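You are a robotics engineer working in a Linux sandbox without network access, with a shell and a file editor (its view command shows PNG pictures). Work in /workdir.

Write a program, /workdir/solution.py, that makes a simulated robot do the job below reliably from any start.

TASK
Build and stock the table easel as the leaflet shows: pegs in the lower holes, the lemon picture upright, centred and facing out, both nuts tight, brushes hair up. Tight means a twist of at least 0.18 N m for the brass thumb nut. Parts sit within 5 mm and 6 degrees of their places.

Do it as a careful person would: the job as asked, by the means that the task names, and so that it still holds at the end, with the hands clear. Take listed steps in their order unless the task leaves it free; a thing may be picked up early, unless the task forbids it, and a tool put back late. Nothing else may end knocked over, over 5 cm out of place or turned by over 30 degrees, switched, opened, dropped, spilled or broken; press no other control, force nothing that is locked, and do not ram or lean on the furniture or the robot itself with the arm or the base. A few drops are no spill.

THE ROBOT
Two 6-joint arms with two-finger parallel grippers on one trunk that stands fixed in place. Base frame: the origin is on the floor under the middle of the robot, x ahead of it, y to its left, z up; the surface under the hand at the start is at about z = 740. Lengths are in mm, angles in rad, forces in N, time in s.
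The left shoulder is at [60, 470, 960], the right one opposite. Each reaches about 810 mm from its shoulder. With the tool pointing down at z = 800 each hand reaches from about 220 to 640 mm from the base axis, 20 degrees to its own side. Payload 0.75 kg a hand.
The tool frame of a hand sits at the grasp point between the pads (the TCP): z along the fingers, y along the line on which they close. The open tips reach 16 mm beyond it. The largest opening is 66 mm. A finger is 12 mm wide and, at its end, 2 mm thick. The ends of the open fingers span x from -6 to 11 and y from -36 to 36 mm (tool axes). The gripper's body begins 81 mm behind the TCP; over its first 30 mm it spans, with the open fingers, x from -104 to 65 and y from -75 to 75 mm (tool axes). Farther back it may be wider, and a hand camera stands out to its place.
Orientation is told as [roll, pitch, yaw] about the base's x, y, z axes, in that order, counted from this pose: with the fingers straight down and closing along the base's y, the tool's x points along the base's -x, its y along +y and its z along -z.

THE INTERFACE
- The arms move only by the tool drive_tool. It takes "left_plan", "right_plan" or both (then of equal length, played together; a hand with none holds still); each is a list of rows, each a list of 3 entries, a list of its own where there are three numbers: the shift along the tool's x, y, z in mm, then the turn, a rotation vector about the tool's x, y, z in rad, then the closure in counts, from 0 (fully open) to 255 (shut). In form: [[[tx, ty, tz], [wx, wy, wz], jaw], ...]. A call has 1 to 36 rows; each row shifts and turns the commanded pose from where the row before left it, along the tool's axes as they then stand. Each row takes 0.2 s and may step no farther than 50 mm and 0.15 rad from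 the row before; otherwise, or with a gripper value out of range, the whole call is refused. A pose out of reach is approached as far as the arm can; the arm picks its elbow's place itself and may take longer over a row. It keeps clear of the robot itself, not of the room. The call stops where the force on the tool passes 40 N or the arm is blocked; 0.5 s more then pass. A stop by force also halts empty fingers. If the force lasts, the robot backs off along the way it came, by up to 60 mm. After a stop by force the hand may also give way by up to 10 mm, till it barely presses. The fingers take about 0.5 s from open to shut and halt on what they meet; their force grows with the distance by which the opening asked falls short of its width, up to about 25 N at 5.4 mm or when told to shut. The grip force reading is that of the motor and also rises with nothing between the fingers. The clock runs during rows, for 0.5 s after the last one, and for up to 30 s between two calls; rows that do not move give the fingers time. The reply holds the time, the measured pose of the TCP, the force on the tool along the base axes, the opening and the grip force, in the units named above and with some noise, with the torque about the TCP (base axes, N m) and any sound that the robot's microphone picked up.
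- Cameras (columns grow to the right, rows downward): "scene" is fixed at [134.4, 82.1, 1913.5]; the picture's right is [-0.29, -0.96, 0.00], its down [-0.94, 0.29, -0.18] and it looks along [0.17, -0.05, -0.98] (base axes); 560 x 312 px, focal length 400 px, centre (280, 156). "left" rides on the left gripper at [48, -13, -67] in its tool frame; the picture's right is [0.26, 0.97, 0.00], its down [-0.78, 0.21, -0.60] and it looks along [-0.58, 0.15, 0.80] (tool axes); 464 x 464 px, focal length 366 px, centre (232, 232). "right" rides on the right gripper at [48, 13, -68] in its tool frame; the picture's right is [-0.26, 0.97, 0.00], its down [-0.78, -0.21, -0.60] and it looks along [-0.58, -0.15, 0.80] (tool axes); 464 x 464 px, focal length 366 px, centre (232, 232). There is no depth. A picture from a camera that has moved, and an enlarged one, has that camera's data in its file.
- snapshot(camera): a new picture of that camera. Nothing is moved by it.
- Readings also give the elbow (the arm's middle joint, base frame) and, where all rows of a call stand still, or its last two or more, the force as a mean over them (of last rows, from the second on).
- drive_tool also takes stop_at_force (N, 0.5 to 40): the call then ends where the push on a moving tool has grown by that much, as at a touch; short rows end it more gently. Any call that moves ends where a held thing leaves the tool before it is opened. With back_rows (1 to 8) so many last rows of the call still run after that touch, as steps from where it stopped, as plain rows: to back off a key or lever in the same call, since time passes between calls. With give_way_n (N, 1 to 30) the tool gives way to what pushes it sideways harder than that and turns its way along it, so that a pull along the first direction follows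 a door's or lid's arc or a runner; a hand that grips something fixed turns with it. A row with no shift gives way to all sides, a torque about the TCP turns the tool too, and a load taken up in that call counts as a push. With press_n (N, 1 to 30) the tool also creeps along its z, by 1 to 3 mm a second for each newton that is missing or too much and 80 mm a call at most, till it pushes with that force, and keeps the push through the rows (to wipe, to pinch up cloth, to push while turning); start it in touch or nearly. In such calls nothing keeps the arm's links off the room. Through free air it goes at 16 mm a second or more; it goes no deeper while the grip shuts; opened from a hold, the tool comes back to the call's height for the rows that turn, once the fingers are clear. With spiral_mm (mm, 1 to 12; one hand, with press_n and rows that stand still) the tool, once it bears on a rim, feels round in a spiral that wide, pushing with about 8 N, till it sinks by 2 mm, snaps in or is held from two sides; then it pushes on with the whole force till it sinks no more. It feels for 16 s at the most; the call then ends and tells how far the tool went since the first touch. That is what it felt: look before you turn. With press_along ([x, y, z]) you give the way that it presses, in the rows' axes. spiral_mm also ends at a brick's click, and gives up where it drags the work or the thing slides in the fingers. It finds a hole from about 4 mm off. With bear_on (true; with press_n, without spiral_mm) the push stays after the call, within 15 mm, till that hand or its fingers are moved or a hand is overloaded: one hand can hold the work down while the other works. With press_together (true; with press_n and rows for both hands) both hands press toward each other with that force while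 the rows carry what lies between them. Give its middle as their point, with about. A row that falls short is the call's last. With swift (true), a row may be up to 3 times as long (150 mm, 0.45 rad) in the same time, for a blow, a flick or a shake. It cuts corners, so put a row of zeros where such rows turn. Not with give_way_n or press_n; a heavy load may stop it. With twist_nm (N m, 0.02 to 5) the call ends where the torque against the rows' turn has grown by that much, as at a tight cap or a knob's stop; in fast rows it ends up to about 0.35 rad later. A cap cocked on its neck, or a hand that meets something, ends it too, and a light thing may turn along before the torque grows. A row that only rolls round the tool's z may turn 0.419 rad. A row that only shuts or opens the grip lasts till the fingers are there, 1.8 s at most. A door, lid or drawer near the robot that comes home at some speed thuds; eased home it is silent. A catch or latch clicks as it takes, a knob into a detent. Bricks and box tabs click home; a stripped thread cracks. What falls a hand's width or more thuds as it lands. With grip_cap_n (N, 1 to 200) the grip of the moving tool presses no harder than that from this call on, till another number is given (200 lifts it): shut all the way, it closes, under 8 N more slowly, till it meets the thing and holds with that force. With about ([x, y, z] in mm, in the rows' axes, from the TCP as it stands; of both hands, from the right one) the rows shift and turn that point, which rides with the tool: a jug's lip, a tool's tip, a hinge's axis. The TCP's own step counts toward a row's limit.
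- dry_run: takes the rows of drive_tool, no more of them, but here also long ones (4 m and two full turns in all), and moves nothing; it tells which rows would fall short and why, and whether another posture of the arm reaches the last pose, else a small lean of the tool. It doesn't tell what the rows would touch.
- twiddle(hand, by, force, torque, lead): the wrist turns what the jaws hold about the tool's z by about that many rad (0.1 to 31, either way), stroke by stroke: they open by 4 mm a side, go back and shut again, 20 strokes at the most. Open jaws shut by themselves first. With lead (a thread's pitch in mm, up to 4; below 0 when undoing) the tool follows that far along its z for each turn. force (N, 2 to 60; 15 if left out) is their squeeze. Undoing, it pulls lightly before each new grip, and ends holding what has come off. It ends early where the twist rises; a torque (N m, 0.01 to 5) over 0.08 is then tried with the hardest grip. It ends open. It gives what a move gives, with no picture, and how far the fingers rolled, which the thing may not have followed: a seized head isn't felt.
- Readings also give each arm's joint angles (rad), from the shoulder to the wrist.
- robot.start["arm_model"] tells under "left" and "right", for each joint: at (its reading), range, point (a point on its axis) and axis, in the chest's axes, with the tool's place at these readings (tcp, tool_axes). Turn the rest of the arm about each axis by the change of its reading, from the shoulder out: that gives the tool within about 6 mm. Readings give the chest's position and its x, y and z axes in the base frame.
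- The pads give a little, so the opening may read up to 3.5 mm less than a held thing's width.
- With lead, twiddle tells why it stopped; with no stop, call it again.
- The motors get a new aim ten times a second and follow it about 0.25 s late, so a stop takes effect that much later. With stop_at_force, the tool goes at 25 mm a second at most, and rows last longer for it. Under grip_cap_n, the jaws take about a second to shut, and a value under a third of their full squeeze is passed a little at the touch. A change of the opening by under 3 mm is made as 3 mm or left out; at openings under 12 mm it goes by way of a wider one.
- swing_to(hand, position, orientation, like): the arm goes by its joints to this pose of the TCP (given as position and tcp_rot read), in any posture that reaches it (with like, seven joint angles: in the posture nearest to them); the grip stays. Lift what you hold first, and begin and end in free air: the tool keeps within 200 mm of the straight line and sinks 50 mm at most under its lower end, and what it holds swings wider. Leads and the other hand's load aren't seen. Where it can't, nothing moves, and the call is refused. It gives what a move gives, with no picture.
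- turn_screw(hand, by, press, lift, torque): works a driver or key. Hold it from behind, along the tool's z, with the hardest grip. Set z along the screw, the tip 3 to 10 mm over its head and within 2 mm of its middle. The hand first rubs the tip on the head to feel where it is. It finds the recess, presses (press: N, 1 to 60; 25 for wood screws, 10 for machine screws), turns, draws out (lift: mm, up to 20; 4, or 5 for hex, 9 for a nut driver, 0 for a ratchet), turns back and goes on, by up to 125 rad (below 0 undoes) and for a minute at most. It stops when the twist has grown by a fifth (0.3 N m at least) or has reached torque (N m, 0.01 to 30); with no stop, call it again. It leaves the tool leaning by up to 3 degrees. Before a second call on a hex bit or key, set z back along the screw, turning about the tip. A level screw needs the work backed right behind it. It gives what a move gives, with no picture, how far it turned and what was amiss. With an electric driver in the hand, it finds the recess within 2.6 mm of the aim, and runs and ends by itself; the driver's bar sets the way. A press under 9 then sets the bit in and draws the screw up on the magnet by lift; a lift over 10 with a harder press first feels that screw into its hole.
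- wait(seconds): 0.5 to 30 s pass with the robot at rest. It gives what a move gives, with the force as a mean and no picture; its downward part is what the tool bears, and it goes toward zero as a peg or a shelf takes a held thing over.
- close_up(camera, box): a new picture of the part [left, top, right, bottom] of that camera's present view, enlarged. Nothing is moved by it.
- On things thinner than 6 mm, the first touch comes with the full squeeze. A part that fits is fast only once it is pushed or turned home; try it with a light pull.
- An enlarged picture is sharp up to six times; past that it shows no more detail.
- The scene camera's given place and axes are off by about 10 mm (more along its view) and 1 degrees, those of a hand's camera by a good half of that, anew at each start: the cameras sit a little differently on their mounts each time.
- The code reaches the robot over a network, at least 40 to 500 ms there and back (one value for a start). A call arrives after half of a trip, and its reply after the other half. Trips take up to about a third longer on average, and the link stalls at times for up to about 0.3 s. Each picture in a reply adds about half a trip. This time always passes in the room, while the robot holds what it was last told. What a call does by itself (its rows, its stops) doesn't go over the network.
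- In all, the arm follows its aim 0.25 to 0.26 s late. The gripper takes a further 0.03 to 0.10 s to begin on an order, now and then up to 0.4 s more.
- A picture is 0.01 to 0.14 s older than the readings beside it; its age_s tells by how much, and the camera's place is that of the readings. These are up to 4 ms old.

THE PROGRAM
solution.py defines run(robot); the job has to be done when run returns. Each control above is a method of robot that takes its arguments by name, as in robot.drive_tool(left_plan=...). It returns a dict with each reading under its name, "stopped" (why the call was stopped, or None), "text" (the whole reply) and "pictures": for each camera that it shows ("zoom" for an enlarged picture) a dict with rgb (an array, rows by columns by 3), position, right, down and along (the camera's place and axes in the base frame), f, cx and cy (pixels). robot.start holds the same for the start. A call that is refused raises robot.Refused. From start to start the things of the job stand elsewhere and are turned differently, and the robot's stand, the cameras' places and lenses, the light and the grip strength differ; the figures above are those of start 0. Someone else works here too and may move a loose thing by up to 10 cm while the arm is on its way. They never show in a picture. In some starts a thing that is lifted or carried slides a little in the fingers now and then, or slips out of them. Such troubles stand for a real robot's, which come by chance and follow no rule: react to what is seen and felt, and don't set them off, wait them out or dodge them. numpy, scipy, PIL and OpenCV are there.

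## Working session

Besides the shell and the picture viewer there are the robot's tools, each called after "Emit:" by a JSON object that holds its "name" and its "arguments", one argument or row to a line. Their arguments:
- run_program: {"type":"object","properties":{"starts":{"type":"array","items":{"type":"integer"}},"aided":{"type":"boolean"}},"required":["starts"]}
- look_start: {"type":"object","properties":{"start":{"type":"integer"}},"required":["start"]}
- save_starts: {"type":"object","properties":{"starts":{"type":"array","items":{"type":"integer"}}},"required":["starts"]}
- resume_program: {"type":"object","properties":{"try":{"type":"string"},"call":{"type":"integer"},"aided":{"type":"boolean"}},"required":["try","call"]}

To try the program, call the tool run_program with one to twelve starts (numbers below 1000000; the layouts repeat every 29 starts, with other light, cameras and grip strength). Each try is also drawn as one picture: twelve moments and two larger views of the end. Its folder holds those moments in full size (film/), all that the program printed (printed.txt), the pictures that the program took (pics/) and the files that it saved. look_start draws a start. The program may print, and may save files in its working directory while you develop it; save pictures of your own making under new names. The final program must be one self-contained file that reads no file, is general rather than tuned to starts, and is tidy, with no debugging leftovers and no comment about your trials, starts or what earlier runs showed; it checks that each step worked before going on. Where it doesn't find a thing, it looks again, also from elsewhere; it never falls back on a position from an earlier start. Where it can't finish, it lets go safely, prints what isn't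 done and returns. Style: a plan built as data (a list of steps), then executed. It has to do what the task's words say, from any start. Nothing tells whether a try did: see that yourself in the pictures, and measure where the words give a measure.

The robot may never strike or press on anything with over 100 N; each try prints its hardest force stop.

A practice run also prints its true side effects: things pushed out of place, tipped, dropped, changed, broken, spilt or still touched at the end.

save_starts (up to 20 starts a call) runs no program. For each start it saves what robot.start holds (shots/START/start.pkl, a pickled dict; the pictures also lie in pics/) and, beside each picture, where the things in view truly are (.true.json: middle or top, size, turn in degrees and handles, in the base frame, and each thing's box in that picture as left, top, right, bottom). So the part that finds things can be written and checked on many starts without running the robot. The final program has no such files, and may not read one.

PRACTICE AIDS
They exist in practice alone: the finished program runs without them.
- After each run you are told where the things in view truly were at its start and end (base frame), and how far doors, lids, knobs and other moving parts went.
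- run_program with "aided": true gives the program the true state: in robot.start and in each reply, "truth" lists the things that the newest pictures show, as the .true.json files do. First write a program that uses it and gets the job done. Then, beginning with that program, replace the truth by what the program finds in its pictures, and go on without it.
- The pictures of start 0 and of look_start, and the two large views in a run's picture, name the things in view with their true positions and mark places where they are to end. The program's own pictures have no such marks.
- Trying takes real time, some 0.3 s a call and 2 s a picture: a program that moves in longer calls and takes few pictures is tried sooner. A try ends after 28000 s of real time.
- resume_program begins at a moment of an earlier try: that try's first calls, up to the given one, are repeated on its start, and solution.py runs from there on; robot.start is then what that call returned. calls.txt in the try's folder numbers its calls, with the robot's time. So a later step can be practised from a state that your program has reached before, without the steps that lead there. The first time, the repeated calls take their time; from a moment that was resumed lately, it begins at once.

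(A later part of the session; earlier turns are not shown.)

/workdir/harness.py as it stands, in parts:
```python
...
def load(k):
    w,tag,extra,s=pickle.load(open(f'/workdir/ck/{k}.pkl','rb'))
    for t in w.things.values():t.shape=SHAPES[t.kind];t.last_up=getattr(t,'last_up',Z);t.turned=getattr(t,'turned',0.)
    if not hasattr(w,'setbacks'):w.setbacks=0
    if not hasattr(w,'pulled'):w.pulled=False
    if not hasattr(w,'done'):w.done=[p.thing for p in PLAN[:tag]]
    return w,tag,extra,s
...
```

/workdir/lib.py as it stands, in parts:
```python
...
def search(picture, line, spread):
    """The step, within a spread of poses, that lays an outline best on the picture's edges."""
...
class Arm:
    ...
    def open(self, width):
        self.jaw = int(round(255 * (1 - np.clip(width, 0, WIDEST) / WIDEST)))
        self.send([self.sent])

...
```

```bash
cd /workdir; cat src/f_world.py src/h_grasp.py
```

```text
# ---------------------------------------------------------------- the world: looking and keeping clear

THINGS = {'base': 'base', 'leaflet': 'leaflet', 'canvas': 'canvas', 'holder': 'holder', 'rack': 'rack',
          'ledge': 'ledge', 'upright 1': 'upright', 'upright 2': 'upright', 'rail': 'rail', 'clamp': 'clamp',
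          'cup': 'cup', 'yellow pot': 'yellow pot', 'green pot': 'green pot', 'red brush': 'red brush',
          'blue brush': 'blue brush', 'nut 1': 'nut', 'nut 2': 'nut', 'peg 1': 'peg', 'peg 2': 'peg'}
PLATFORM = Shape([Solid(box((-200, 170), (-900, 900), (600, 845)))]
                 + [Solid(box((-20, 140), (y - 80, y + 80), (845, 1010))) for y in (-470, 470)])
UNSEEN = Shape([Solid(box((200, 1100), (-900, 900), (TABLE_Z, TABLE_Z + 160)))])
SEEN = 0.48


class World:
    """The robot, the things on the table and what the pictures tell of them."""

    def __init__(self, robot):
        self.robot, self.belief, self.random = robot, Filter(), np.random.default_rng(0)
        self.arms = [Arm(self, name) for name in SIDES]
        self.things = {name: Thing(self.belief, name, kind) for name, kind in THINGS.items()}
        self.lenses = {name: Picture(None, shot['rgb'], shot['f'], (shot['cx'], shot['cy']))
                       for name, shot in robot.start['pictures'].items()}
        self.table, self.surveyed = np.array([(450.0, 0.0), (451.0, 1.0)]), False
        self.done, self.setbacks, self.pulled = [], 0, False

    def __getitem__(self, name):
        return self.things[name]

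    def other(self, arm):
        return self.arms[arm is self.arms[0]]

    def holder_of(self, thing):
        return next((arm for arm in self.arms if arm.load is thing), None)

    def swap(self, one, other):
        self.things[one], self.things[other] = self[other], self[one]
        self[one].name, self[other].name = one, other

    def relocate(self, thing, T):
        """Notes that a thing has been taken from where it rested."""
        if self['holder'].parent is thing:
            self['holder'].put(self['holder'].T, flat_doubt(4, 0.04))
        thing.parent, thing.local = None, T

    def call(self, control, **arguments):
        reply = getattr(self.robot, control)(**arguments)
        for arm in self.arms:
            if arm.name + '_joint angles' in reply:
                reading, arm.width = joint_reading(reply, arm.name), reply[arm.name + '_grip_width']
                arm.wrench = np.array([reply[arm.name + '_force'], reply[arm.name + '_wrist_torque']])
                if arm.name + '_plan' in arguments or np.abs(reading - arm.joints.reading).max() > 1e-4:
                    arm.joints.moved(reading)
        return reply

    def placed(self, without=()):
        return [(thing.shape, thing.T) for thing in self.things.values() if thing.found and thing not in without]

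    def backdrop(self, without=()):
        """All that a camera may see."""
        top = Shape([Solid(box(*self.table.T, (TABLE_Z - 30, TABLE_Z)), 'table')])
        return self.placed(without) + [(top, np.eye(4))] + [part for arm in self.arms for part in arm.placed()]

    def window(self, camera, C, points):
        """The part of a camera's view, as left, top, right and bottom, that shows some points enlarged."""
        lens = self.lenses[camera.name]
        pixels = np.clip(lens.pixels(move(inv(C), points)), 0, lens.size)
        share = np.clip(((np.ptp(pixels, axis=0) + 16) / lens.size).max(), 1 / 4, 1)
        corner = np.clip((pixels.min(0) + pixels.max(0) - share * lens.size) / 2, 0, (1 - share) * lens.size)
        return np.rint(np.r_[corner, corner + share * lens.size]).astype(int).tolist()

    def shoot(self, camera, window=None):
        if window is None or window[2] - window[0] > 0.8 * self.lenses[camera.name].size[0]:
            shot = self.call('snapshot', camera=camera.name)['pictures'][camera.name]
        else:
            shot = self.call('close_up', camera=camera.name, box=window)['pictures']['zoom']
        return Picture(camera, shot['rgb'], shot['f'], (shot['cx'], shot['cy']))

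    def fit(self, picture, thing, sought=None):
        spread = self.belief.spread(relative(thing, picture.camera))
        found = fit(picture, picture.camera.T, thing.shape, thing.T, self.backdrop([thing]), spread, sought)
        return found if found and found.count >= 22 else None

    def measure(self, picture, thing, sought=None):
        """Corrects the belief by a thing's edges in a picture. Gives the fit, or None if the thing is hidden."""
        for again in (True, True, False):
            found = self.fit(picture, thing, sought)
            if not found or found.quality < SEEN:
                return found
            G, step = relative(thing, picture.camera), gap(thing.T, found.T)
            self.belief.correct(G, step)
            if not again or norm(step[:3]) < 4 and norm(step[3:]) < 0.03:
                self.belief.P = self.belief.narrowed(G, found.information)
                return found

    def track(self, pictures, thing):
        """Measures a thing in some pictures and allows for a jolt if that fits them clearly better. Tells for each
        picture whether the thing was seen, or None if it was hidden."""
        before, outcomes = self.belief.state(), []
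        for jolt, order in ((0, 1), (1, 1), (1, -1))[:len(pictures) + 1]:
            self.belief.restore(before)
            thing.loosen(jolt)
            fits = [self.measure(picture, thing) for picture in pictures[::order]][::order]
            if len(pictures) > 1:
                fits = [found and self.fit(picture, thing) for found, picture in zip(fits, pictures)]
            if not jolt:
                weights = np.array([min(found.count, 80) if found else 1e-3 for found in fits])
            thing.quality = np.average([found.quality if found else 0.4 for found in fits], weights=weights)
            merit = thing.quality - 0.08 if jolt else max(thing.quality, SEEN)
            outcomes.append((merit, self.belief.state(), [found and bool(found.quality >= SEEN) for found in fits]))
            if merit > 0.85 or weights.max() < 30:
                break
        _, state, seen = max(outcomes, key=lambda outcome: outcome[0])
        self.belief.restore(state)
        note('    jolt', thing.name, [outcome[0] for outcome in outcomes]) if state is not outcomes[0][1] else 0  # note
        return seen

    def picture(self, camera, points=None):
        """A new picture, enlarged around the points if any are given."""
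        return self.shoot(camera, None if points is None else self.window(camera, camera.T, points))

    def study(self, pictures, things):
        return {thing: self.track(pictures, thing) for thing in things if thing.found}

    def look(self, camera, things):
        return {thing: seen[0] for thing, seen in self.study([self.picture(camera)], things).items()}

    def obstacles(self, arm, without=()):
        unseen = [] if self.surveyed else [(UNSEEN, np.eye(4))]
        return self.placed([arm.load, *without]) + self.other(arm).placed() + [(PLATFORM, np.eye(4))] + unseen


def clearance(points, radii, obstacles, floor=TABLE_Z, most=30.0):
    """For each set of spheres, its least distance from the table and the obstacles, up to a most."""
    least = np.minimum((points[..., 2] - radii).min(1) - floor, most)
    low, high = (points - radii[:, None]).min(1) - most, (points + radii[:, None]).max(1) + most
    for shape, T in obstacles:
        corners = move(T, box(*zip(shape.low, shape.high)))
        sets = np.flatnonzero(((low < corners.max(0)) & (high > corners.min(0))).all(1) & (least > -3))
        local = (points[sets] - T[:3, 3]) @ T[:3, :3]
        i, j = np.nonzero(np.maximum(shape.low - local, local - shape.high).max(2) - radii < least[sets, None])
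        if len(i):
            distance = np.min([solid.distance(local[i, j]) for solid in shape.solids], 0)
            np.minimum.at(least, sets[i], distance - radii[j])
    return least


def arm_clearance(arm, postures, obstacles, opening=None, laden=False, floor=TABLE_Z):
    """The clearance of an arm, and of its load if laden, in each posture."""
    points, radii = arm.spheres(postures, arm.width if opening is None else opening)
    if laden and arm.load:
        skin, tools = move(arm.load.local, SKINS[arm.load.kind]), forward(arm.side, postures)
        points = np.concatenate([points, skin @ tools[:, :3, :3].transpose(0, 2, 1) + tools[:, None, :3, 3]], 1)
        radii = np.r_[radii, np.zeros(len(skin))]
    return clearance(points, radii, obstacles, floor)


SKINS = {kind: shape.skin(max(6, shape.radius / 10)) for kind, shape in SHAPES.items()}
KEPT_UPRIGHT = ('cup', 'yellow pot', 'green pot')


def route(arm, goal, margin=18.0, sway=0.5):
    """Postures that take an arm to a goal posture clear of everything, by way of random ones if need be."""
    world, start = arm.world, arm.q
    obstacles, weights = world.obstacles(arm), np.array([550, 500, 400, 130, 220, 110])
    ends = arm_clearance(arm, np.array([start, goal]), obstacles, laden=True) - 1.5

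    def lean(postures):
        if arm.load is None or arm.load.kind not in KEPT_UPRIGHT:
            return np.zeros(len(postures))
        return angle_between((forward(arm.side, postures) @ arm.load.local)[:, :3, 2], Z)

    def passable(postures):
        room = [end + 0.08 * norm((postures - q) * weights) for end, q in zip(ends, (start, goal))]
        return ((arm_clearance(arm, postures, obstacles, laden=True) >= np.minimum(np.minimum(*room), margin))
                & (lean(postures) < lean(np.array([start, goal])).max() + sway))

    def leg(a, b):
        return np.linspace(a, b, int(norm((b - a) * weights) / 18) + 2)

    def around(q):
        """Postures above and behind one."""
        tools = [shift(0, 0, up) @ forward(arm.side, q) @ shift(0, 0, -back)
                 for up, back in ((70, 0), (180, 0), (320, 0), (0, 70), (80, 70), (200, 140))]
        return np.vstack([inverse(arm.side, np.array(tools)), q - np.outer((0.25, 0.55, 0.9), np.eye(6)[1])])

    nodes, verdicts = np.array([start, goal]), {}
    for spread in (0, 0.2, 0.3, 0.5, 0.5, 1, 1, 1.5, 2):
        extra = np.vstack([around(start), around(goal)])
        if spread:
            mixed = nodes[world.random.integers(len(nodes), size=(2, 30))]
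            extra = mixed[0] + world.random.uniform(0, 0.5, (30, 1)) * (mixed[1] - mixed[0])
            extra += spread * (world.random.normal(0, (0.3, 0.25, 0.3, 0.5, 0.4, 0.5), (30, 6)) - (0, 0.3, 0, 0, 0, 0))
        extra = extra[slack(extra) > 0]
        nodes = np.vstack([nodes, extra[passable(extra)]]) if len(extra) else nodes
        lengths = norm((nodes[:, None] - nodes) * weights) + 120
        for _ in range(80):
            failed = np.array([edge for edge, passed in verdicts.items() if not passed], int).reshape(-1, 2)
            blame = 15 * np.bincount(failed.ravel(), minlength=len(nodes))
            costs = lengths + blame + blame[:, None]
            costs[failed[:, 0], failed[:, 1]] = costs[failed[:, 1], failed[:, 0]] = np.inf
            before = dijkstra(costs, indices=1, return_predecessors=True)[1]
            if before[0] < 0:
                break
            way = [0]
            while way[-1] != 1:
                way.append(before[way[-1]])
            for i, j in zip(way, way[1:]):
                if (i, j) not in verdicts:
                    verdicts[i, j] = passable(leg(nodes[i], nodes[j])).all()
                if not verdicts[i, j]:
                    break
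            else:
                return [leg(nodes[i], nodes[j]) for i, j in zip(way, way[1:])]
    raise Trouble(f'no way was found for the {arm.name} arm')


def drive(arm, legs):
    for leg in legs:
        arm.follow(leg[1:], pace=40.0 if arm.load else 80.0)


def travel(arm, goal):
    """Takes an arm to a posture; the other arm makes way if need be."""
    other = arm.world.other(arm)
    if np.abs(goal - arm.q).max() > 0.02:
        try:
            legs = route(arm, goal)
        except Trouble:
            if not other.load:
                drive(other, route(other, Arm.PARKED))
            legs = route(arm, goal, 10.0, 1.2)
        drive(arm, legs)


def park(*arms):
    for arm in arms:
        if np.abs(Arm.PARKED - arm.q).max() > 0.15:
            travel(arm, Arm.PARKED)


# ---------------------------------------------------------------- choosing grasps

@dataclass
class Grasps:
    """Tool poses in a thing's frame, with the width that each takes and a cost."""
    T: np.ndarray
    width: np.ndarray
    cost: np.ndarray

    def __add__(self, more):
        return Grasps(*(np.concatenate(pair) for pair in zip(vars(self).values(), vars(more).values())))


def pinches(closing, width, spots, ahead=-Z, angles=range(0, 360, 10)):
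    """Grasps that close along an axis at some points, given with costs, and come from a fan of directions."""
    tools, costs = [], []
    for (point, cost), angle, sign in itertools.product(spots, angles, (1, -1)):
        along = move(turn(closing, np.radians(angle)), ahead)
        axes = np.c_[np.cross(sign * closing, along), sign * closing, along]
        tools.append(pose(axes, point - axes @ PAD))
        costs.append(cost)
    return Grasps(np.array(tools), np.full(len(costs), float(width)), np.array(costs, float))


def lengthwise(x, z, farthest, weight):
    return [((x, y, z), weight * abs(y) / 50) for y in np.linspace(-farthest, farthest, 13)]


def block_grasps(tilt):
    """Grasps across the block on the base, by a hand that is tilted to reach farther."""
    grasps = pinches(X, 37.6 + 20 * tilt, [((0, y, 0), 3 * tilt) for y in (-90, -30, 30, 90)])
    return replace(grasps, T=EASEL @ shift(0, 0, 24 - 12 * tilt) @ turn(Y, -tilt) @ grasps.T)


LAST_RESORT = 40
POST_SPOTS = [((0, 0, z), abs(z - 120) / 40) for z in range(10, 231, 20)]
GRASPS = {
    'base': block_grasps(0) + block_grasps(0.33),
    'upright': pinches(Y, 22, POST_SPOTS) + pinches(X, 14, POST_SPOTS),
    'ledge': pinches(X, 52, lengthwise(-10, 7, 96, 2)),
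    'clamp': pinches(X, 49, lengthwise(-8.5, 13, 84, 2)),
    'rail': pinches(X, 24, lengthwise(0, 7, 54, 1.5)) + pinches(Z, 14, lengthwise(0, 7, 54, 1.5), X),
    'canvas': pinches(X, 16, [((0, y, 114), abs(y) / 50) for y in range(-75, 76, 15)]
                      + [((0, y, z), 2) for y in (-78, 78) for z in (55, 70, 85, 100)]),
    'peg': pinches(Y, 14, [((0, 0, 34), 0)], angles=range(0, 181, 6)),
    'nut': pinches(Y, 25.5, [((0, 0, 13), 0)], angles=range(0, 91, 6))
    + pinches(Y, 25.5, [((0, 0, 8), 1)], angles=range(108, 181, 12))
    + pinches(Y, 25.5, [((0, 0, 19), LAST_RESORT)], angles=range(21, 43, 3)),
    'cup': pinches(Y, 49.5, [((0, 0, 43), 0)], angles=range(0, 91, 10))
    + pinches(Y, 44.5, [((0, 0, 14), 2)], angles=range(90, 181, 15)),
    **{f'{colour} pot': pinches(Y, 31.5, [((0, 0, 32), 0)], angles=range(0, 91, 10))
       + pinches(Y, 30, [((0, 0, 10), 2)], angles=range(90, 181, 15)) for colour in ('yellow', 'green')},
    **{f'{colour} brush': pinches(Y, 11, [((0, 0, 80), 0), ((0, 0, 55), 1.5), ((0, 0, 112), 1.5)], angles=range(20, 141, 10))
       for colour in ('red', 'blue')}}
HOVER, RETREAT = 70.0, 50.0
LEANS = np.array([0, 0.15, 0.25, 0.35, 0.43, 0.5])
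LAID_DOWN = ('upright', 'peg', 'red brush', 'blue brush')


def backed(tool, distance):
    return tool @ shift(0, 0, -distance)


def tipped(lean):
    """A canvas that is too far for an upright hand is pulled forward by its top, so that its holder tips."""
    return turn_about((-30, 0, -HOLDER_FLOOR), Y, -lean)


def forked(lean):
    """How the open hand is set against a grasp to reach over the top of a canvas that it is going to tip."""
    return turn_about((8, 0, 130), Y, -1.6 * lean) @ shift(-20 * (lean > 0), 0, 0)


def hand_at(arm, tool, opening):
    """An arm's links at a tool pose and backed off from there."""
    return [part for back in (0, RETREAT) for part in arm.placed(inverse(arm.side, backed(tool, back)), opening)]


@dataclass
class Target:
    """Where a thing is to go, the straight way by which it comes in, seen from there, what will be beside
    it, and how far it is to be turned clockwise there."""
    T: np.ndarray
    out: np.ndarray
    distance: float
    beside: tuple = ()
    kind: str = 'fitted'
    stroke: float = 0.0


def on_table(T):
    return Target(T, Z, 35.0, kind='table')


def aloft(T, beside=()):
    return Target(T, Z, 0.0, beside, 'aloft')


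@dataclass
class Station:
    """Where a tool takes or leaves a thing, how wide it opens there, and how far it tips the thing."""
    cost: float
    tool: np.ndarray = None
    opening: float = 0.0
    lean: float = 0.0


def cheapest(choices):
    return min(choices, key=lambda choice: choice.cost)


class Reach:
    """How well an arm can hold a thing at a target by each grasp, or as it is held. The costs are lower bounds
    until worked out. After setbacks chance has a say in them, so that other ways are tried."""

    def __init__(self, arm, thing, target, wanted=None, turns=48, leans=(0,), held=False):
        self.arm, self.thing, self.target, self.held = arm, thing, target, held
        self.grasps = Grasps(inv(thing.local)[None], np.array([arm.width]), np.zeros(1)) if held else GRASPS[thing.kind]
        self.floor = thing.shape.bottom(target.T) if target.kind == 'table' else TABLE_Z
        self.which = np.flatnonzero(np.ones(len(self.grasps.T)) if wanted is None else wanted)
        self.tools = target.T @ symmetries(thing.shape, turns).repeat(len(leans), 0) @ self.grasps.T[self.which, None]
        self.leans, self.stations = np.resize(leans, self.tools.shape[1]), {}
        self.strain = np.square(self.leans / 0.35) + self.lift_off_table()
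        forks, tips = (target.T @ np.array([way(lean) for lean in self.leans]) @ inv(target.T) for way in (forked, tipped))
        shares = np.linspace(0, 1, 4 + int(target.distance / 50))
        self.postures = inverse(arm.side, np.stack(
            [backed(forks @ self.tools, share * (RETREAT if target.kind == 'fitted' else HOVER)) for share in (1, 0.6, 0.25, 0)]
            + [tips @ shift(share * target.distance * target.out) @ self.tools for share in shares]
            + [target.T @ turn(Z, -angle) @ inv(target.T) @ self.tools for angle in np.arange(target.stroke, 0, -0.2)[::-1]], 2))
        room = slack(self.postures).min(-1)
        fine = (room > (-0.02 if held else 0.02)) & (np.abs(np.diff(self.postures, axis=-2)).max((-1, -2)) < 0.7)
        self.strain += np.where(fine, sum(3 * np.square(np.maximum(1 - room / ample, 0)) for ample in (0.35, 0.12)), np.inf)
        self.strain += arm.world.random.uniform(0, np.clip(arm.world.setbacks - 1, 0, 4), room.shape)
        self.strain += (0.2 if thing.kind in KEPT_UPRIGHT else 0.03) * np.nan_to_num(self.postures[..., 4, 5]) ** 2
        self.costs, some = np.full(len(self.grasps.T), np.inf), self.strain.min(1) < np.inf
        self.which, self.tools, self.postures, self.strain = (a[some] for a in (self.which, self.tools, self.postures, self.strain))
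        self.costs[self.which] = self.strain.min(1)

    def lift_off_table(self):
        """Raises the tools where the fingers would touch the table; gives the cost of that."""
        lowest = (self.tools[..., 2, :3:2] @ np.vstack([FINGER_TIP, FINGER_ROOT])[:, ::2].T).min(-1) + self.tools[..., 2, 3]
        rise = np.maximum(self.floor + 2 - lowest, 0)
        self.tools[..., 2, 3] += rise * (not self.held)
        level = (np.abs(self.tools[..., 2, 1]) < 0.2) & (self.tools[..., 2, 2] < 0.3)
        return np.where((rise < 6.5) & (level | (self.target.kind != 'table')), np.square(rise / 4), np.inf)

    def station(self, g):
        """The best station for a grasp, with the opening that leaves most room."""
        if g not in self.stations:
            tried = self.tried(g, np.searchsorted(self.which, g)) if g in self.which else ()
            self.stations[g] = cheapest([Station(np.inf), *tried])
            self.costs[g] = self.stations[g].cost
        return self.stations[g]

    def tried(self, g, row):
        obstacles = self.arm.world.placed([self.thing]) + [(PLATFORM, np.eye(4)), *self.target.beside]
        width, some, best = self.grasps.width[g], np.flatnonzero(self.strain[row] < np.inf), np.inf

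        def room(postures, opening, *more):
            return arm_clearance(self.arm, postures, obstacles + list(more), opening, floor=self.floor - 5) + 2.5 * self.held

        def cost(least):
            return np.where(least > 1, np.square(np.maximum(7 - least, 0)) / 8, np.inf)

        rooms = room(self.postures[row, some, 4], width) if len(some) else np.zeros(0)
        bounds = self.strain[row, some] + cost(rooms)
        for k in np.argsort(bounds)[:16]:
            if bounds[k] >= best - 0.2:
                break
            postures, lean = self.postures[row, some[k]], self.leans[some[k]]
            laden = room(postures[4:], width).min()
            openings = np.unique(np.minimum(width + np.array([WIDEST] if lean else [7, 12, 18, 28]), WIDEST))
            previous = np.inf
            for opening in openings if laden > 1 else ():
                itself = [] if self.held else [(self.thing.shape, self.target.T)]
                least = min(laden, room(postures[:4], opening, *itself).min())
                total = self.strain[row, some[k]] + cost(least) + (openings[-1] - opening) / 50
                if total >= previous:
                    break
                yield Station(total, self.tools[row, some[k]], opening, lean)
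                best, previous = min(best, total), total


@dataclass
class Carry:
    """One arm's way of taking a thing to a target."""
    cost: float
    arm: Arm = None
    width: float = 0.0
    pick: Station = None
    drop: Station = None
    target: Target = None


def link(start, end, liking=0.0):
    """The best carry between two reaches of an arm."""
    best, own = Carry(np.inf), start.grasps.cost + liking
    for _ in range(1500):
        g = (own + start.costs + end.costs).argmin()
        if own[g] + start.costs[g] + end.costs[g] >= best.cost - 0.2:
            break
        if g not in end.stations:
            end.station(g)
        elif g not in start.stations:
            start.station(g)
        if g in start.stations and g in end.stations:
            best = cheapest([best, Carry(own[g] + start.costs[g] + end.costs[g], start.arm, start.grasps.width[g],
                                         start.station(g), end.station(g), end.target)])
    return best


def free_places(world, thing, count, ys, height=0.0, tumbled=False):
    """Random places within some bounds of y, well clear of everything, on the table or about that high above it."""
    lying = thing.kind in LAID_DOWN and not height
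    rest = Template(thing.shape, thing.shape.settled(X) if lying else Z)
    places = []
    for _ in range(count // 2):
        poses = np.array([rest.pose(spot) for spot in world.random.uniform((250, ys[0], -np.pi), (620, ys[1], np.pi), (80, 3))])
        poses[:, 2, 3] += height * world.random.uniform(0.6, 1.4, len(poses))
        if tumbled:
            poses[:, :3, :3] = Rotation.from_quat(world.random.normal(size=(len(poses), 4))).as_matrix()
        skins = SKINS[thing.kind] @ poses[:, :3, :3].transpose(0, 2, 1) + poses[:, None, :3, 3]
        room = clearance(skins, np.zeros(skins.shape[1]), world.placed([thing]), TABLE_Z if height else 0, 70)
        inside = ((skins[..., :2] > world.table[0] + 25) & (skins[..., :2] < world.table[1] - 25)).all((1, 2))
        spots = move(inv(world['base'].T), poses[:, :3, 3]) - (0, 50, 0)
        places += list(poses[inside & ((spots[:, 0] < 0) | (np.abs(spots[:, 1]) > 260)) & (room > (60 if height else 24))])
        if len(places) >= count:
            break
    return places[:count]


def pickers(world, thing):
    """The reaches for a thing where it is: in a hand, on the table or on the easel."""
    giver = world.holder_of(thing)
    if giver:
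        return [Reach(world.other(giver), thing, aloft(thing.T, hand_at(giver, giver.T, giver.width + 20)))]
    place = on_table(thing.T) if thing.parent is None else Target(thing.T, Z, 0.0)
    leans = LEANS if world['holder'].parent is thing else (0,)
    return [Reach(arm, thing, place, turns=72, leans=leans) for arm in world.arms]


def possible(reaches):
    return any(reach.station(g).cost < np.inf for reach in reaches for g in reach.which[np.argsort(reach.costs[reach.which])])


def relay(starts, ends, height, tumbled):
    """The whole cost and the first carry of the best way found by a place on the table or, at a height, by the
    other hand."""
    thing, world, options, by_air = starts[0].thing, starts[0].arm.world, [], height > 0
    count = 80 if thing.shape.symmetry or tumbled else 30
    for T in free_places(world, thing, count, (-250, 250 if by_air else 600), height, tumbled):
        place = aloft(T) if by_air else on_table(T)
        drops, picks = ([Reach(each.arm, thing, place, each.costs < np.inf, 12) for each in some] for some in (starts, ends))
        options += [(start, drop, pick, end) for start, drop in zip(starts, drops) for pick, end in zip(picks, ends)
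                    if not by_air or start.arm is not end.arm]
    total, best, own = np.inf, None, GRASPS[thing.kind].cost
    for _ in range(40):
        bounds = [(own + a.costs + b.costs).min() + (own + c.costs + d.costs).min() for a, b, c, d in options]
        if min(bounds, default=np.inf) >= total - 0.5:
            break
        start, drop, pick, end = options.pop(np.argmin(bounds))
        towards = world.random.uniform(-1, 1, 2) * (0.02, 1.5 * (not thing.shape.symmetry)) * by_air
        first = link(start, drop, np.c_[start.grasps.T[:, 1, 3], start.grasps.T[:, 2, 2]] @ towards)
        if first.cost < np.inf:
            if by_air:
                pick.target = aloft(drop.target.T, hand_at(first.arm, first.drop.tool, first.width + 20))
            cost = first.cost + link(pick, end).cost
            total, best = (cost, first) if cost < total else (total, best)
    return total, best


def plan_fetch(world, thing, target):
    """The first carry that brings a thing toward a target: straight there, to the table or to the other hand."""
    starts, ends = pickers(world, thing), [Reach(arm, thing, target) for arm in world.arms]
    best = cheapest(link(start, end) for start in starts for end in ends if start.arm is end.arm)
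    total, handy = best.cost, thing.shape.radius > 60 and thing.kind != 'upright'
    for height, tumbled, detour in ((0, False, 4), (150, False, 6 if handy else 14), (220, True, 18)):
        if total > detour + 1.5 and (height or thing.kind != 'canvas') and all(map(possible, (starts, ends))):
            cost, first = relay(starts, ends, height, tumbled)
            total, best = (cost + detour, first) if cost + detour < total else (total, best)
    return replace(best, cost=total)


def plan_moves(world, thing, ys):
    """Carries of a thing to free places on the table, the best first."""
    carries = [link(start, Reach(start.arm, thing, on_table(T), start.costs < np.inf, 12))
               for start, T in itertools.product(pickers(world, thing), free_places(world, thing, 30, ys))]
    return sorted((carry for carry in carries if carry.cost < np.inf), key=lambda carry: carry.cost)


def plan_pulls(world):
    """Carries that draw the bare base a little nearer, once. It turns as it slides, unless it is pulled at its middle."""
    base, carries, spots = world['base'], [], np.rint(GRASPS['base'].T[:, 1] @ np.r_[PAD, 1])
    for y in () if world.pulled else np.unique(spots):
        pivot = -10 - 160 ** 2 / (y + 10)
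        goal = base.T @ turn_about((0, pivot, 0), Z, -38 / pivot)
        skin = move(goal, SKINS['base'])
        if clearance(skin[None], np.zeros(len(skin)), world.placed([base]), 0)[0] > 3:
            carries += [link(*(Reach(arm, base, Target(T, Z, 0.0, kind='table'), spots == y) for T in (base.T, goal)))
                        for arm in world.arms]
    return sorted((carry for carry in carries if carry.cost < np.inf), key=lambda carry: carry.cost)


def station_for(arm, target):
    """The best way to bring what a hand holds to a target."""
    station = Reach(arm, arm.load, target, held=True).station(0)
    if station.cost == np.inf:
        raise Trouble(f'the {arm.load.name} cannot be brought there as it is held')
    return station
```

```bash
cd /workdir; cat src/b_shapes.py; cat lg.sh; ls runs/042_start49 | head -30
```

```text
# ---------------------------------------------------------------- solid models

# Brightness and two hues of each colour (see tone), counted from the table's, and how much they vary.
COLOURS = {
    'table': ((0, 0, 0), (0.18, 0.05, 0.05)),
    'wood': ((0.13, 0.36, 0.29), (0.2, 0.1, 0.1)),
    'dark': ((-0.23, 0.44, 0.19), (0.13, 0.1, 0.09)),
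    'white': ((0.25, 0.16, -0.08), (0.17, 0.06, 0.1)),
    'brass': ((0, 0.33, 0.7), (0.22, 0.14, 0.3)),
    'yellow': ((0.12, 0.38, 1.0), (0.2, 0.14, 0.26)),
    'green': ((-0.12, -0.22, 0.27), (0.2, 0.12, 0.1)),
    'teal': ((-0.25, -0.39, -0.46), (0.25, 0.16, 0.15)),
    'red': ((-0.13, 0.95, 0.4), (0.2, 0.25, 0.16)),
    'blue': ((-0.08, -0.05, -0.65), (0.2, 0.15, 0.22)),
    'print': ((0.15, 0.2, 0.15), (0.3, 0.15, 0.45)),
    'hair': ((-0.25, 0.65, 0.65), (0.18, 0.2, 0.25)),
    'black': ((-0.4, 0.16, -0.11), (0.2, 0.06, 0.08))}
PAINTS = {colour: k for k, colour in enumerate(COLOURS)}
TONES, TONE_SPREADS = np.array(list(COLOURS.values()), np.float32).transpose(1, 0, 2)


def box(xs, ys, zs):
    return np.array(list(itertools.product(xs, ys, zs)), float)


def lathe(profile, at=(0, 0), count=24):
    """Points of a turned shape from (height, radius) pairs."""
    angle = np.arange(count) * 2 * np.pi / count
    ring = np.c_[np.cos(angle), np.sin(angle)]
    return np.vstack([np.c_[at + radius * 1.005 * ring, np.full(count, z)] for z, radius in profile])


class Solid:
    """The convex hull of some points, less its holes."""

    def __init__(self, points, colour='black', holes=()):
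        self.points, self.colour = np.array(points, float), colour
        self.holes = [Solid(hole) for hole in holes]
        hull = ConvexHull(self.points)
        planes, self.triangles = hull.equations, hull.simplices
        first = np.unique(np.round(planes, 4) + 0.0, axis=0, return_index=True)[1]
        self.normals, self.offsets = planes[first, :3], planes[first, 3]
        edges = np.array([(*np.delete(corners, k), i, j) for i, corners in enumerate(hull.simplices)
                          for k, j in enumerate(hull.neighbors[i])
                          if i < j and planes[i, :3] @ planes[j, :3] < 0.99999])
        self.edges, self.faces = self.points[edges[:, :2]], planes[edges[:, 2:], :3]
        self.sharp = np.sum(self.faces[:, 0] * self.faces[:, 1], 1) < 0.6
        self.low, self.high = self.points.min(0), self.points.max(0)
        self.middle = (self.low + self.high) / 2
        self.radius = norm(self.points - self.middle).max()

    def span(self, origin, rays):
        """Where rays enter and leave the hull, and the face that they enter by."""
        slope = rays @ self.normals.T
        slope[np.abs(slope) < 1e-9] = 1e-9
        reach = -(self.normals @ origin + self.offsets) / slope
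        entry = np.where(slope < 0, reach, -1e9)
        return entry.max(1), np.where(slope > 0, reach, 1e9).min(1), entry.argmax(1)

    def distance(self, points):
        """A lower bound of the points' distances from the hull; below 0 inside."""
        beyond = np.maximum(self.low - points, points - self.high)
        outside = np.where(beyond.max(1) > 0, norm(np.maximum(beyond, 0)), -1e9)
        return np.maximum((points @ self.normals.T + self.offsets).max(1), outside)

    def skin(self, spacing):
        """Points spread over the hull."""
        patches = []
        for corners in self.points[self.triangles]:
            count = int(2 * norm(corners - np.roll(corners, 1, 0)).max() / spacing) + 1
            a, b = np.triu_indices(count + 1)
            patches.append(np.c_[a, b - a, count - b] @ corners / count)
        points = np.vstack([self.points] + patches)
        return points[np.unique(np.floor(points / spacing + 0.37), axis=0, return_index=True)[1]]


class Shape:
    """Solids that move together. Its symmetry about z is 1, 2 or, for a turned shape, 0."""

    def __init__(self, solids, symmetry=1, roughness=0.12):
        self.solids, self.symmetry, self.roughness, self.colour = solids, symmetry, roughness, solids[0].colour
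        self.points = np.vstack([solid.points for solid in solids])
        self.low, self.high = self.points.min(0), self.points.max(0)
        self.middle = (self.low + self.high) / 2
        self.radius = norm(self.points - self.middle).max()

    def skin(self, spacing):
        return np.vstack([solid.skin(spacing) for solid in self.solids])

    def bottom(self, T):
        return move(T, self.points)[:, 2].min()

    def settled(self, up):
        """Its direction that is up after it has been laid down with about that one up."""
        hull = Solid(self.points)
        for _ in range(3):
            depths = -(hull.normals @ self.middle + hull.offsets) / np.maximum(-hull.normals @ up, 1e-6)
            up = -hull.normals[depths.argmin()]
        return up


def symmetries(shape, count):
    count = shape.symmetry or count
    return hinge(2, np.arange(count) * 2 * np.pi / count)


# The easel's frame leans back. Its origin is midway between the floors of the sockets, its z along the posts.
PLATE_Z, TRAY_Z, SOCKET_DEPTH = 18.0, 38.0, 32.5
EASEL = shift(10.2, 50, 51.4) @ turn(Y, np.radians(8.3)) @ shift(0, 0, -SOCKET_DEPTH)
POSTS = {'upright 1': -70.0, 'upright 2': 70.0}
WELLS = {'yellow': (-52, -100), 'green': (-52, -150), 'teal': (1, -125), 'red': (55, -100), 'blue': (55, -150)}
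POST_LENGTH, STUD_TOP, PEG_HOLE, HOLDER_FLOOR = 235.3, 261.0, 55.3, 6.0


def base_shape():
    def disc(well, radius):
        return lathe([(TRAY_Z, radius), (TRAY_Z + 0.1, radius)], WELLS[well])

    radii = {'yellow': 15.65, 'green': 15.65, 'teal': 23.65, 'red': 5.45, 'blue': 5.45}
    sockets = [move(EASEL, box((-7.4, 7.4), (y - 11.4, y + 11.4), (0, SOCKET_DEPTH))) for y in POSTS.values()]
    wells = [lathe([(PLATE_Z + 1, radii[name]), (TRAY_Z, radii[name])], at) for name, at in WELLS.items()]
    rings = [Solid(disc(name, radii[name] + 5.6), name, [disc(name, radii[name] + 0.8)]) for name in WELLS if name != 'teal']
    return Shape([Solid(box((-75, 75), (-175, 175), (3.8, PLATE_Z - 0.3)), 'wood'),
                  Solid(move(EASEL, box((-18.8, 18.8), (-100, 100), (-10, SOCKET_DEPTH))), 'wood', sockets),
                  Solid(box((-74, 74), (-174, -76.1), (PLATE_Z - 0.5, TRAY_Z)), 'wood', wells)] + rings)


def upright_shape():
    wood = np.vstack([box((-7, 7), (-11, 11), (1.4, POST_LENGTH - 1.4)), box((-5.4, 5.4), (-9.4, 9.4), (0, POST_LENGTH))])
    bores = [lathe([(-7, 4.35), (7, 4.35)], (z, 0))[:, ::-1] for z in (PEG_HOLE, PEG_HOLE + 40)]
    stud = lathe([(POST_LENGTH, 2.9), (STUD_TOP, 2.9)], count=16)
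    return Shape([Solid(wood, 'wood', bores), Solid(stud, 'brass')], 2)


def slots(zs):
    return [box((-8, 8), (y - 12, y + 12), zs) for y in (-70, 70)]


def turned(*pieces, roughness=0.12):
    return Shape([Solid(lathe(profile), colour, [lathe(bore) for bore in bores])
                  for colour, profile, *bores in pieces], 0, roughness)


def pot_shape(colour):
    return turned((colour, [(0, 14), (0.8, 14.9), (29.7, 15)]), (colour, [(29.7, 15.9), (38.8, 15.9), (40, 14.9)]))


def brush_shape(colour):
    """Its bright ferrule mirrors the table."""
    return turned((colour, [(0, 3), (25, 4), (60, 5.2), (88, 5.9), (95.5, 5.8)]), ('table', [(95.5, 5.8), (132, 4.3)]),
                  ('hair', [(132, 4.2), (137, 4.7), (144, 3.2), (150.5, 0.5)]))


SHAPES = {
    'base': base_shape(),
    'leaflet': Shape([Solid(np.vstack([box((-73, -71), (-210, 210), (0,)), box((71, 73), (-210, 210), (266,))]), 'white')]),
    'canvas': Shape([Solid(box((-8, 8), (-90, 90), (0, 130)), 'white')]),
    'holder': Shape([Solid(box((-29.5, 29.5), (-59.5, 59.5), (0, HOLDER_FLOOR)), 'white')]
                    + [Solid(box(xs, (-60, 60), (0, 24)), 'white') for xs in ((-30, -8.7), (8.7, 30))], 2),
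    'rack': Shape([Solid(box((-30, 30), (-85, 85), (0, 24)), 'white',
                         [lathe([(4, 4.5), (24, 4.5)], (0, y)) for y in (-60, -20, 20, 60)])], 2),
    'ledge': Shape([Solid(box((-36, 16), (-105, 105), (0, 13.8)), 'wood', slots((0, 13.8))),
                    Solid(box((-36, -29), (-105, 105), (13.8, 20.5)), 'wood')]),
    'upright': upright_shape(),
    'rail': Shape([Solid(box((-12, 12), (-92, 92), (0, 13.8)), 'wood',
                         [lathe([(0, 4), (13.8, 4)], (0, y)) for y in (-70, 70)])], 2),
    'clamp': Shape([Solid(box((-32.8, 16), (-95, 95), (8, 19.6)), 'dark', slots((8, 19.6)))]
                   + [Solid(box(xs, (-45, 45), (0, 8)), 'dark') for xs in ((-32.8, -26.5), (10, 16))]),
    'cup': turned(('teal', [(0, 21), (56, 25.1)], [(3, 19.2), (56, 23.1)])),
    'yellow pot': pot_shape('yellow'),
    'green pot': pot_shape('green'),
    'red brush': brush_shape('red'),
    'blue brush': brush_shape('blue'),
    'nut': turned(('brass', [(5, 13), (14.6, 13), (16, 12.3)], [(5, 3.3), (16, 3.3)]),
                  ('brass', [(0, 8.8), (5, 8.8)], [(0, 3.3), (5, 3.3)]), roughness=0.2),
    'peg': turned(('dark', [(18, 7), (45, 7), (46, 6.2)]), ('dark', [(0, 2.6), (1.3, 3.9), (18, 3.9)])),
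}
CANVAS_IN_HOLDER = Shape(SHAPES['canvas'].solids
                         + [Solid(solid.points - HOLDER_FLOOR * Z, 'white') for solid in SHAPES['holder'].solids], 2)

PAD = np.array([3.7, 0.0, 8.0])
WIDEST = 66.0
FINGER_TIP = np.array([(x, y, 16) for x in (-1.5, 9) for y in (0, 1.5)]
                      + [(x, y, -10) for x in (-12, 16.5) for y in (2.5, 13)], float)
FINGER_ROOT = np.vstack([FINGER_TIP[4:], box((-24, 27), (5.5, 26), (-42,)), box((-31, 33), (7, 28), (-56,)),
                         box((-22, 25), (8, 28), (-78,))])
MOUNT = np.array([(x, y, z) for y in (-23, 23)
                  for x, z in ((-108, -97), (-118, -120), (-75, -143), (-40, -139), (-40, -113), (-62, -111))], float)


def hand_pieces(side):
    """The hulls of a gripper without its fingers, in the tool frame."""
    return [box((-23, 24), (-77, 77), (-105, -76)), box((20, 62), (-30 * side, 0), (-98, -74)),
            box((-42, 14), (-23, 23), (-140, -88)), MOUNT, box((-32, 32), (-32, 32), (-225, -140))]


def swollen(points, by):
    return (points[:, None] + by * np.vstack([np.eye(3), -np.eye(3)])).reshape(-1, 3)


FINGERS = {sign: Shape([Solid(swollen(piece, 1.2) * (1, sign, 1)) for piece in (FINGER_TIP, FINGER_ROOT)])
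           for sign in (1, -1)}
HANDS = {side: Shape([Solid(piece) for piece in hand_pieces(side)]) for side in SIDES.values()}
UPPER_LINK = Shape([Solid(box((-35, 35), (-50, 50), (-50, 335))), Solid(box((0, 95), (-50, 50), (265, 335))),
                    Solid(box((-70, 70), (-70, 70), (-70, 50)))])
LOWER_LINK = Shape([Solid(box((-32, 32), (-42, 42), (-30, FOREARM)))])
#!/bin/bash
# lg.sh RUN_startS lo hi [width]: log between calls
awk -v lo=$2 -v hi=$3 '{c=substr($1,2)+0; if(c>=lo&&c<=hi&&$0!~/CHECKPOINT|  found |   jolt /){$2="";print}}' runs/$1/log.txt | sed 's/-0\.00/0/g;s/0\.00/0/g' | cut -c1-${4:-170}
calls.txt
film
film.png
log.txt
ov
ov_0005.jpg
ov_0007.jpg
ov_0009.jpg
ov_0011.jpg
ov_0013.jpg
ov_0015.jpg
ov_0017.jpg
ov_0019.jpg
ov_0022.jpg
ov_0024.jpg
ov_0026.jpg
ov_0028.jpg
ov_0030.jpg
ov_0032.jpg
ov_0034.jpg
ov_0036.jpg
ov_0038.jpg
ov_0041.jpg
ov_0043.jpg
ov_0045.jpg
ov_0047.jpg
ov_0049.jpg
ov_0051.jpg
ov_0053.jpg
ov_0055.jpg
```

```bash
cd /workdir; cat > tc.py <<'E'
import pickle,glob,sys,re,numpy as np
run=sys.argv[1]
steps=[(int(l.split()[0][1:]),' '.join(l.split()[3:])) for l in open(f'runs/{run}/log.txt') if ' STEP ' in l]
fs=sorted(glob.glob(f'runs/{run}/rec*.pkl'),key=lambda f:int(re.search(r'rec(\d+)',f).group(1)))
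c0=[c for c,n in steps if n.startswith('ledge')][0]
last=None;k=0
for f in fs:
    if int(re.search(r'rec(\d+)',f).group(1))<c0-5:continue
    _,rec=pickle.load(open(f,'rb'))
    for r in rec:
        t=r['truth'] or []
        while k<len(steps) and steps[k][0]<=r['call']:
            if steps[k][0]>=c0:print('--',steps[k])
            k+=1
        g=lambda n:sorted([x for x in t if x['name']==n],key=lambda x:x['centre'][1])
        b=g('easel base')
        s=' '.join('%s%s'%(n.split()[-1][:3],[tuple(x['centre']) for x in g(n)]) for n in ('ledge peg','canvas ledge') if g(n)).replace(', ',',')
        if s!=last and 'peg' in s and r['call']>=c0:print(r['call'],s,b and b[0]['centre'])
        if 'peg' in s:last=s
E
python3 tc.py 042_start49 | cut -c1-150 | head -90
```

```text
-- (277, 'ledge Fitting')
-- (348, 'canvas Fitting')
-- (395, 'canvas Leaning')
-- (401, 'clamp Fitting')
-- (482, 'rail Fitting')
-- (532, 'nut 1 Threading')
-- (602, 'nut 1 Tightening')
-- (773, 'nut 2 Threading')
-- (811, 'nut 2 Tightening')
-- (959, 'peg 1 Homing')
-- (1073, 'peg 2 Homing')
-- (1095, 'canvas Centring')
-- (1100, 'green pot Fitting')
-- (1166, 'yellow pot Fitting')
```

```bash
cd /workdir; cat src/a_geometry.py | sed -n 1,170p
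```

```text
"""Builds and stocks the table easel with two arms.

Every thing has a solid model. One Kalman filter holds the poses of the things and of the cameras together
with the errors of the joints, and is fed by fitting the models' edges to pictures. Grasps and paths are
chosen against these models, and the steps of PLAN are then carried out and checked one after the other.
Lengths are in mm, angles in rad; poses are 4 x 4 matrices.
"""
import copy
import itertools
from dataclasses import dataclass, replace

import cv2
import numpy as np
from scipy.ndimage import gaussian_filter1d
from scipy.sparse.csgraph import dijkstra
from scipy.spatial import ConvexHull
from scipy.spatial.transform import Rotation

# ---------------------------------------------------------------- poses

X, Y, Z = np.eye(3)
DOWN = np.diag([-1.0, 1.0, -1.0])
TABLE_Z = 740.0


class Trouble(Exception):
    """A step did not go as it should."""


class Stopped(Trouble):
    """The robot ended a move early."""


def norm(v):
    return np.linalg.norm(v, axis=-1)


def unit(v):
    return np.asarray(v, float) / norm(v)[..., None]


def pose(rot=np.eye(3), place=(0, 0, 0)):
    T = np.eye(4)
    T[:3, :3], T[:3, 3] = rot, place
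    return T


def shift(*place):
    return pose(place=np.ravel(place))


def turn(axis, angle):
    return pose(Rotation.from_rotvec(np.asarray(axis, float) * angle).as_matrix())


def turn_about(point, axis, angle):
    return shift(point) @ turn(axis, angle) @ shift(-np.asarray(point))


def inv(T):
    return pose(T[:3, :3].T, -T[:3, :3].T @ T[:3, 3])


def move(T, points):
    return np.asarray(points, float) @ T[:3, :3].T + T[:3, 3]


def nudge(T, step):
    """T after a shift and a turn along its own axes."""
    return T @ pose(Rotation.from_rotvec(step[3:]).as_matrix(), step[:3])


def gap(A, B):
    """The step that nudges A onto B."""
    D = inv(A) @ B
    return np.r_[D[:3, 3], Rotation.from_matrix(D[:3, :3]).as_rotvec()]


def between(A, B, spacing=8.0):
    """Poses on the straight way from A to B, both included."""
    step = gap(A, B)
    count = int(max(norm(step[:3]), 150 * norm(step[3:])) / spacing) + 2
    return np.array([nudge(A, step * s) for s in np.linspace(0, 1, count)])


def adjoint(T):
    R = T[:3, :3]
    return np.block([[R, np.cross(T[:3, 3], R.T).T], [np.zeros((3, 3)), R]])


def angle_between(a, b):
    return np.arctan2(norm(np.cross(a, b)), np.sum(a * b, -1))


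def swing(a, b):
    """The least turn that takes direction a to direction b."""
    axis = np.cross(a, b)
    if norm(axis) < 1e-9:
        axis = np.cross(a, X if abs(unit(a)[0]) < 0.9 else Y)
    return turn(unit(axis), angle_between(a, b))


def heading(v):
    return np.arctan2(v[1], v[0])


# ---------------------------------------------------------------- kinematics

SIDES = {'left': 1.0, 'right': -1.0}
UPPER_ARM, FOREARM, HAND = np.array([59.55, 0.0, 300.0]), 300.0, 199.8
JOINT_LOW = np.array([-1.5, -1.3, 0.42, -2.95, 0.22, -2.95])
JOINT_HIGH = np.array([1.9, 1.21, 2.85, 2.95, 1.85, 2.95])


def shoulder(side):
    return np.array([60.0, 470.0 * side, 960.0])


def hinge(axis, angle):
    """Stacked turns about the y (1) or z (2) axis."""
    i, j = (axis + 1) % 3, (axis + 2) % 3
    T = np.broadcast_to(np.eye(4), np.shape(angle) + (4, 4)).copy()
    T[..., i, i] = T[..., j, j] = np.cos(angle)
    T[..., j, i] = np.sin(angle)
    T[..., i, j] = -T[..., j, i]
    return T


def chain(side, q):
    """The frames of the six joints and of the tool, for one posture or a stack of them."""
    frames = [shift(shoulder(side)) @ hinge(2, -side * q[..., 0])]
    frames.append(frames[-1] @ hinge(1, q[..., 1]))
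    frames.append(frames[-1] @ shift(UPPER_ARM) @ hinge(1, q[..., 2]))
    frames.append(frames[-1] @ shift(0, 0, FOREARM) @ hinge(2, -side * q[..., 3]))
    frames.append(frames[-1] @ hinge(1, q[..., 4]))
    frames.append(frames[-1] @ hinge(2, -side * q[..., 5]))
    return frames + [frames[-1] @ shift(0, 0, HAND)]


def forward(side, q):
    return chain(side, q)[-1]


def screws(side, q):
    """The tool's twist in the base frame for each joint's turn."""
    frames = chain(side, q)[:6]
    axes = np.array([F[:3, 1] if j in (1, 2, 4) else -side * F[:3, 2] for j, F in enumerate(frames)])
    return np.c_[np.cross([F[:3, 3] for F in frames], axes), axes].T


def inverse(side, T):
    """Joint angles for a tool pose or a stack of them; NaN where it is out of reach."""
    wrist = T[..., :3, 3] - HAND * T[..., :3, 2] - shoulder(side)
    waist = np.arctan2(wrist[..., 1], wrist[..., 0])
    length, crook = norm(UPPER_ARM), np.arctan2(UPPER_ARM[0], UPPER_ARM[2])
    cosine = (norm(wrist) ** 2 - length ** 2 - FOREARM ** 2) / (2 * length * FOREARM)
    bend = np.arccos(np.where(np.abs(cosine) < 1, cosine, np.nan))
    lift = np.arctan2(norm(wrist[..., :2]), wrist[..., 2])
    lift = lift - np.arctan2(FOREARM * np.sin(bend), length + FOREARM * cosine)
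    M = hinge(1, -lift - bend) @ hinge(2, -waist) @ T
    return np.stack([-side * waist, lift - crook, bend + crook, -side * np.arctan2(M[..., 1, 2], M[..., 0, 2]),
                     np.arccos(np.clip(M[..., 2, 2], -1, 1)), -side * np.arctan2(M[..., 2, 1], -M[..., 2, 0])], -1)


def slack(q):
    """How far a posture is from the nearest bound of the joints; below 0 when beyond it."""
    return np.nan_to_num(np.minimum(q - JOINT_LOW, JOINT_HIGH - q).min(-1), nan=-1.0)
```

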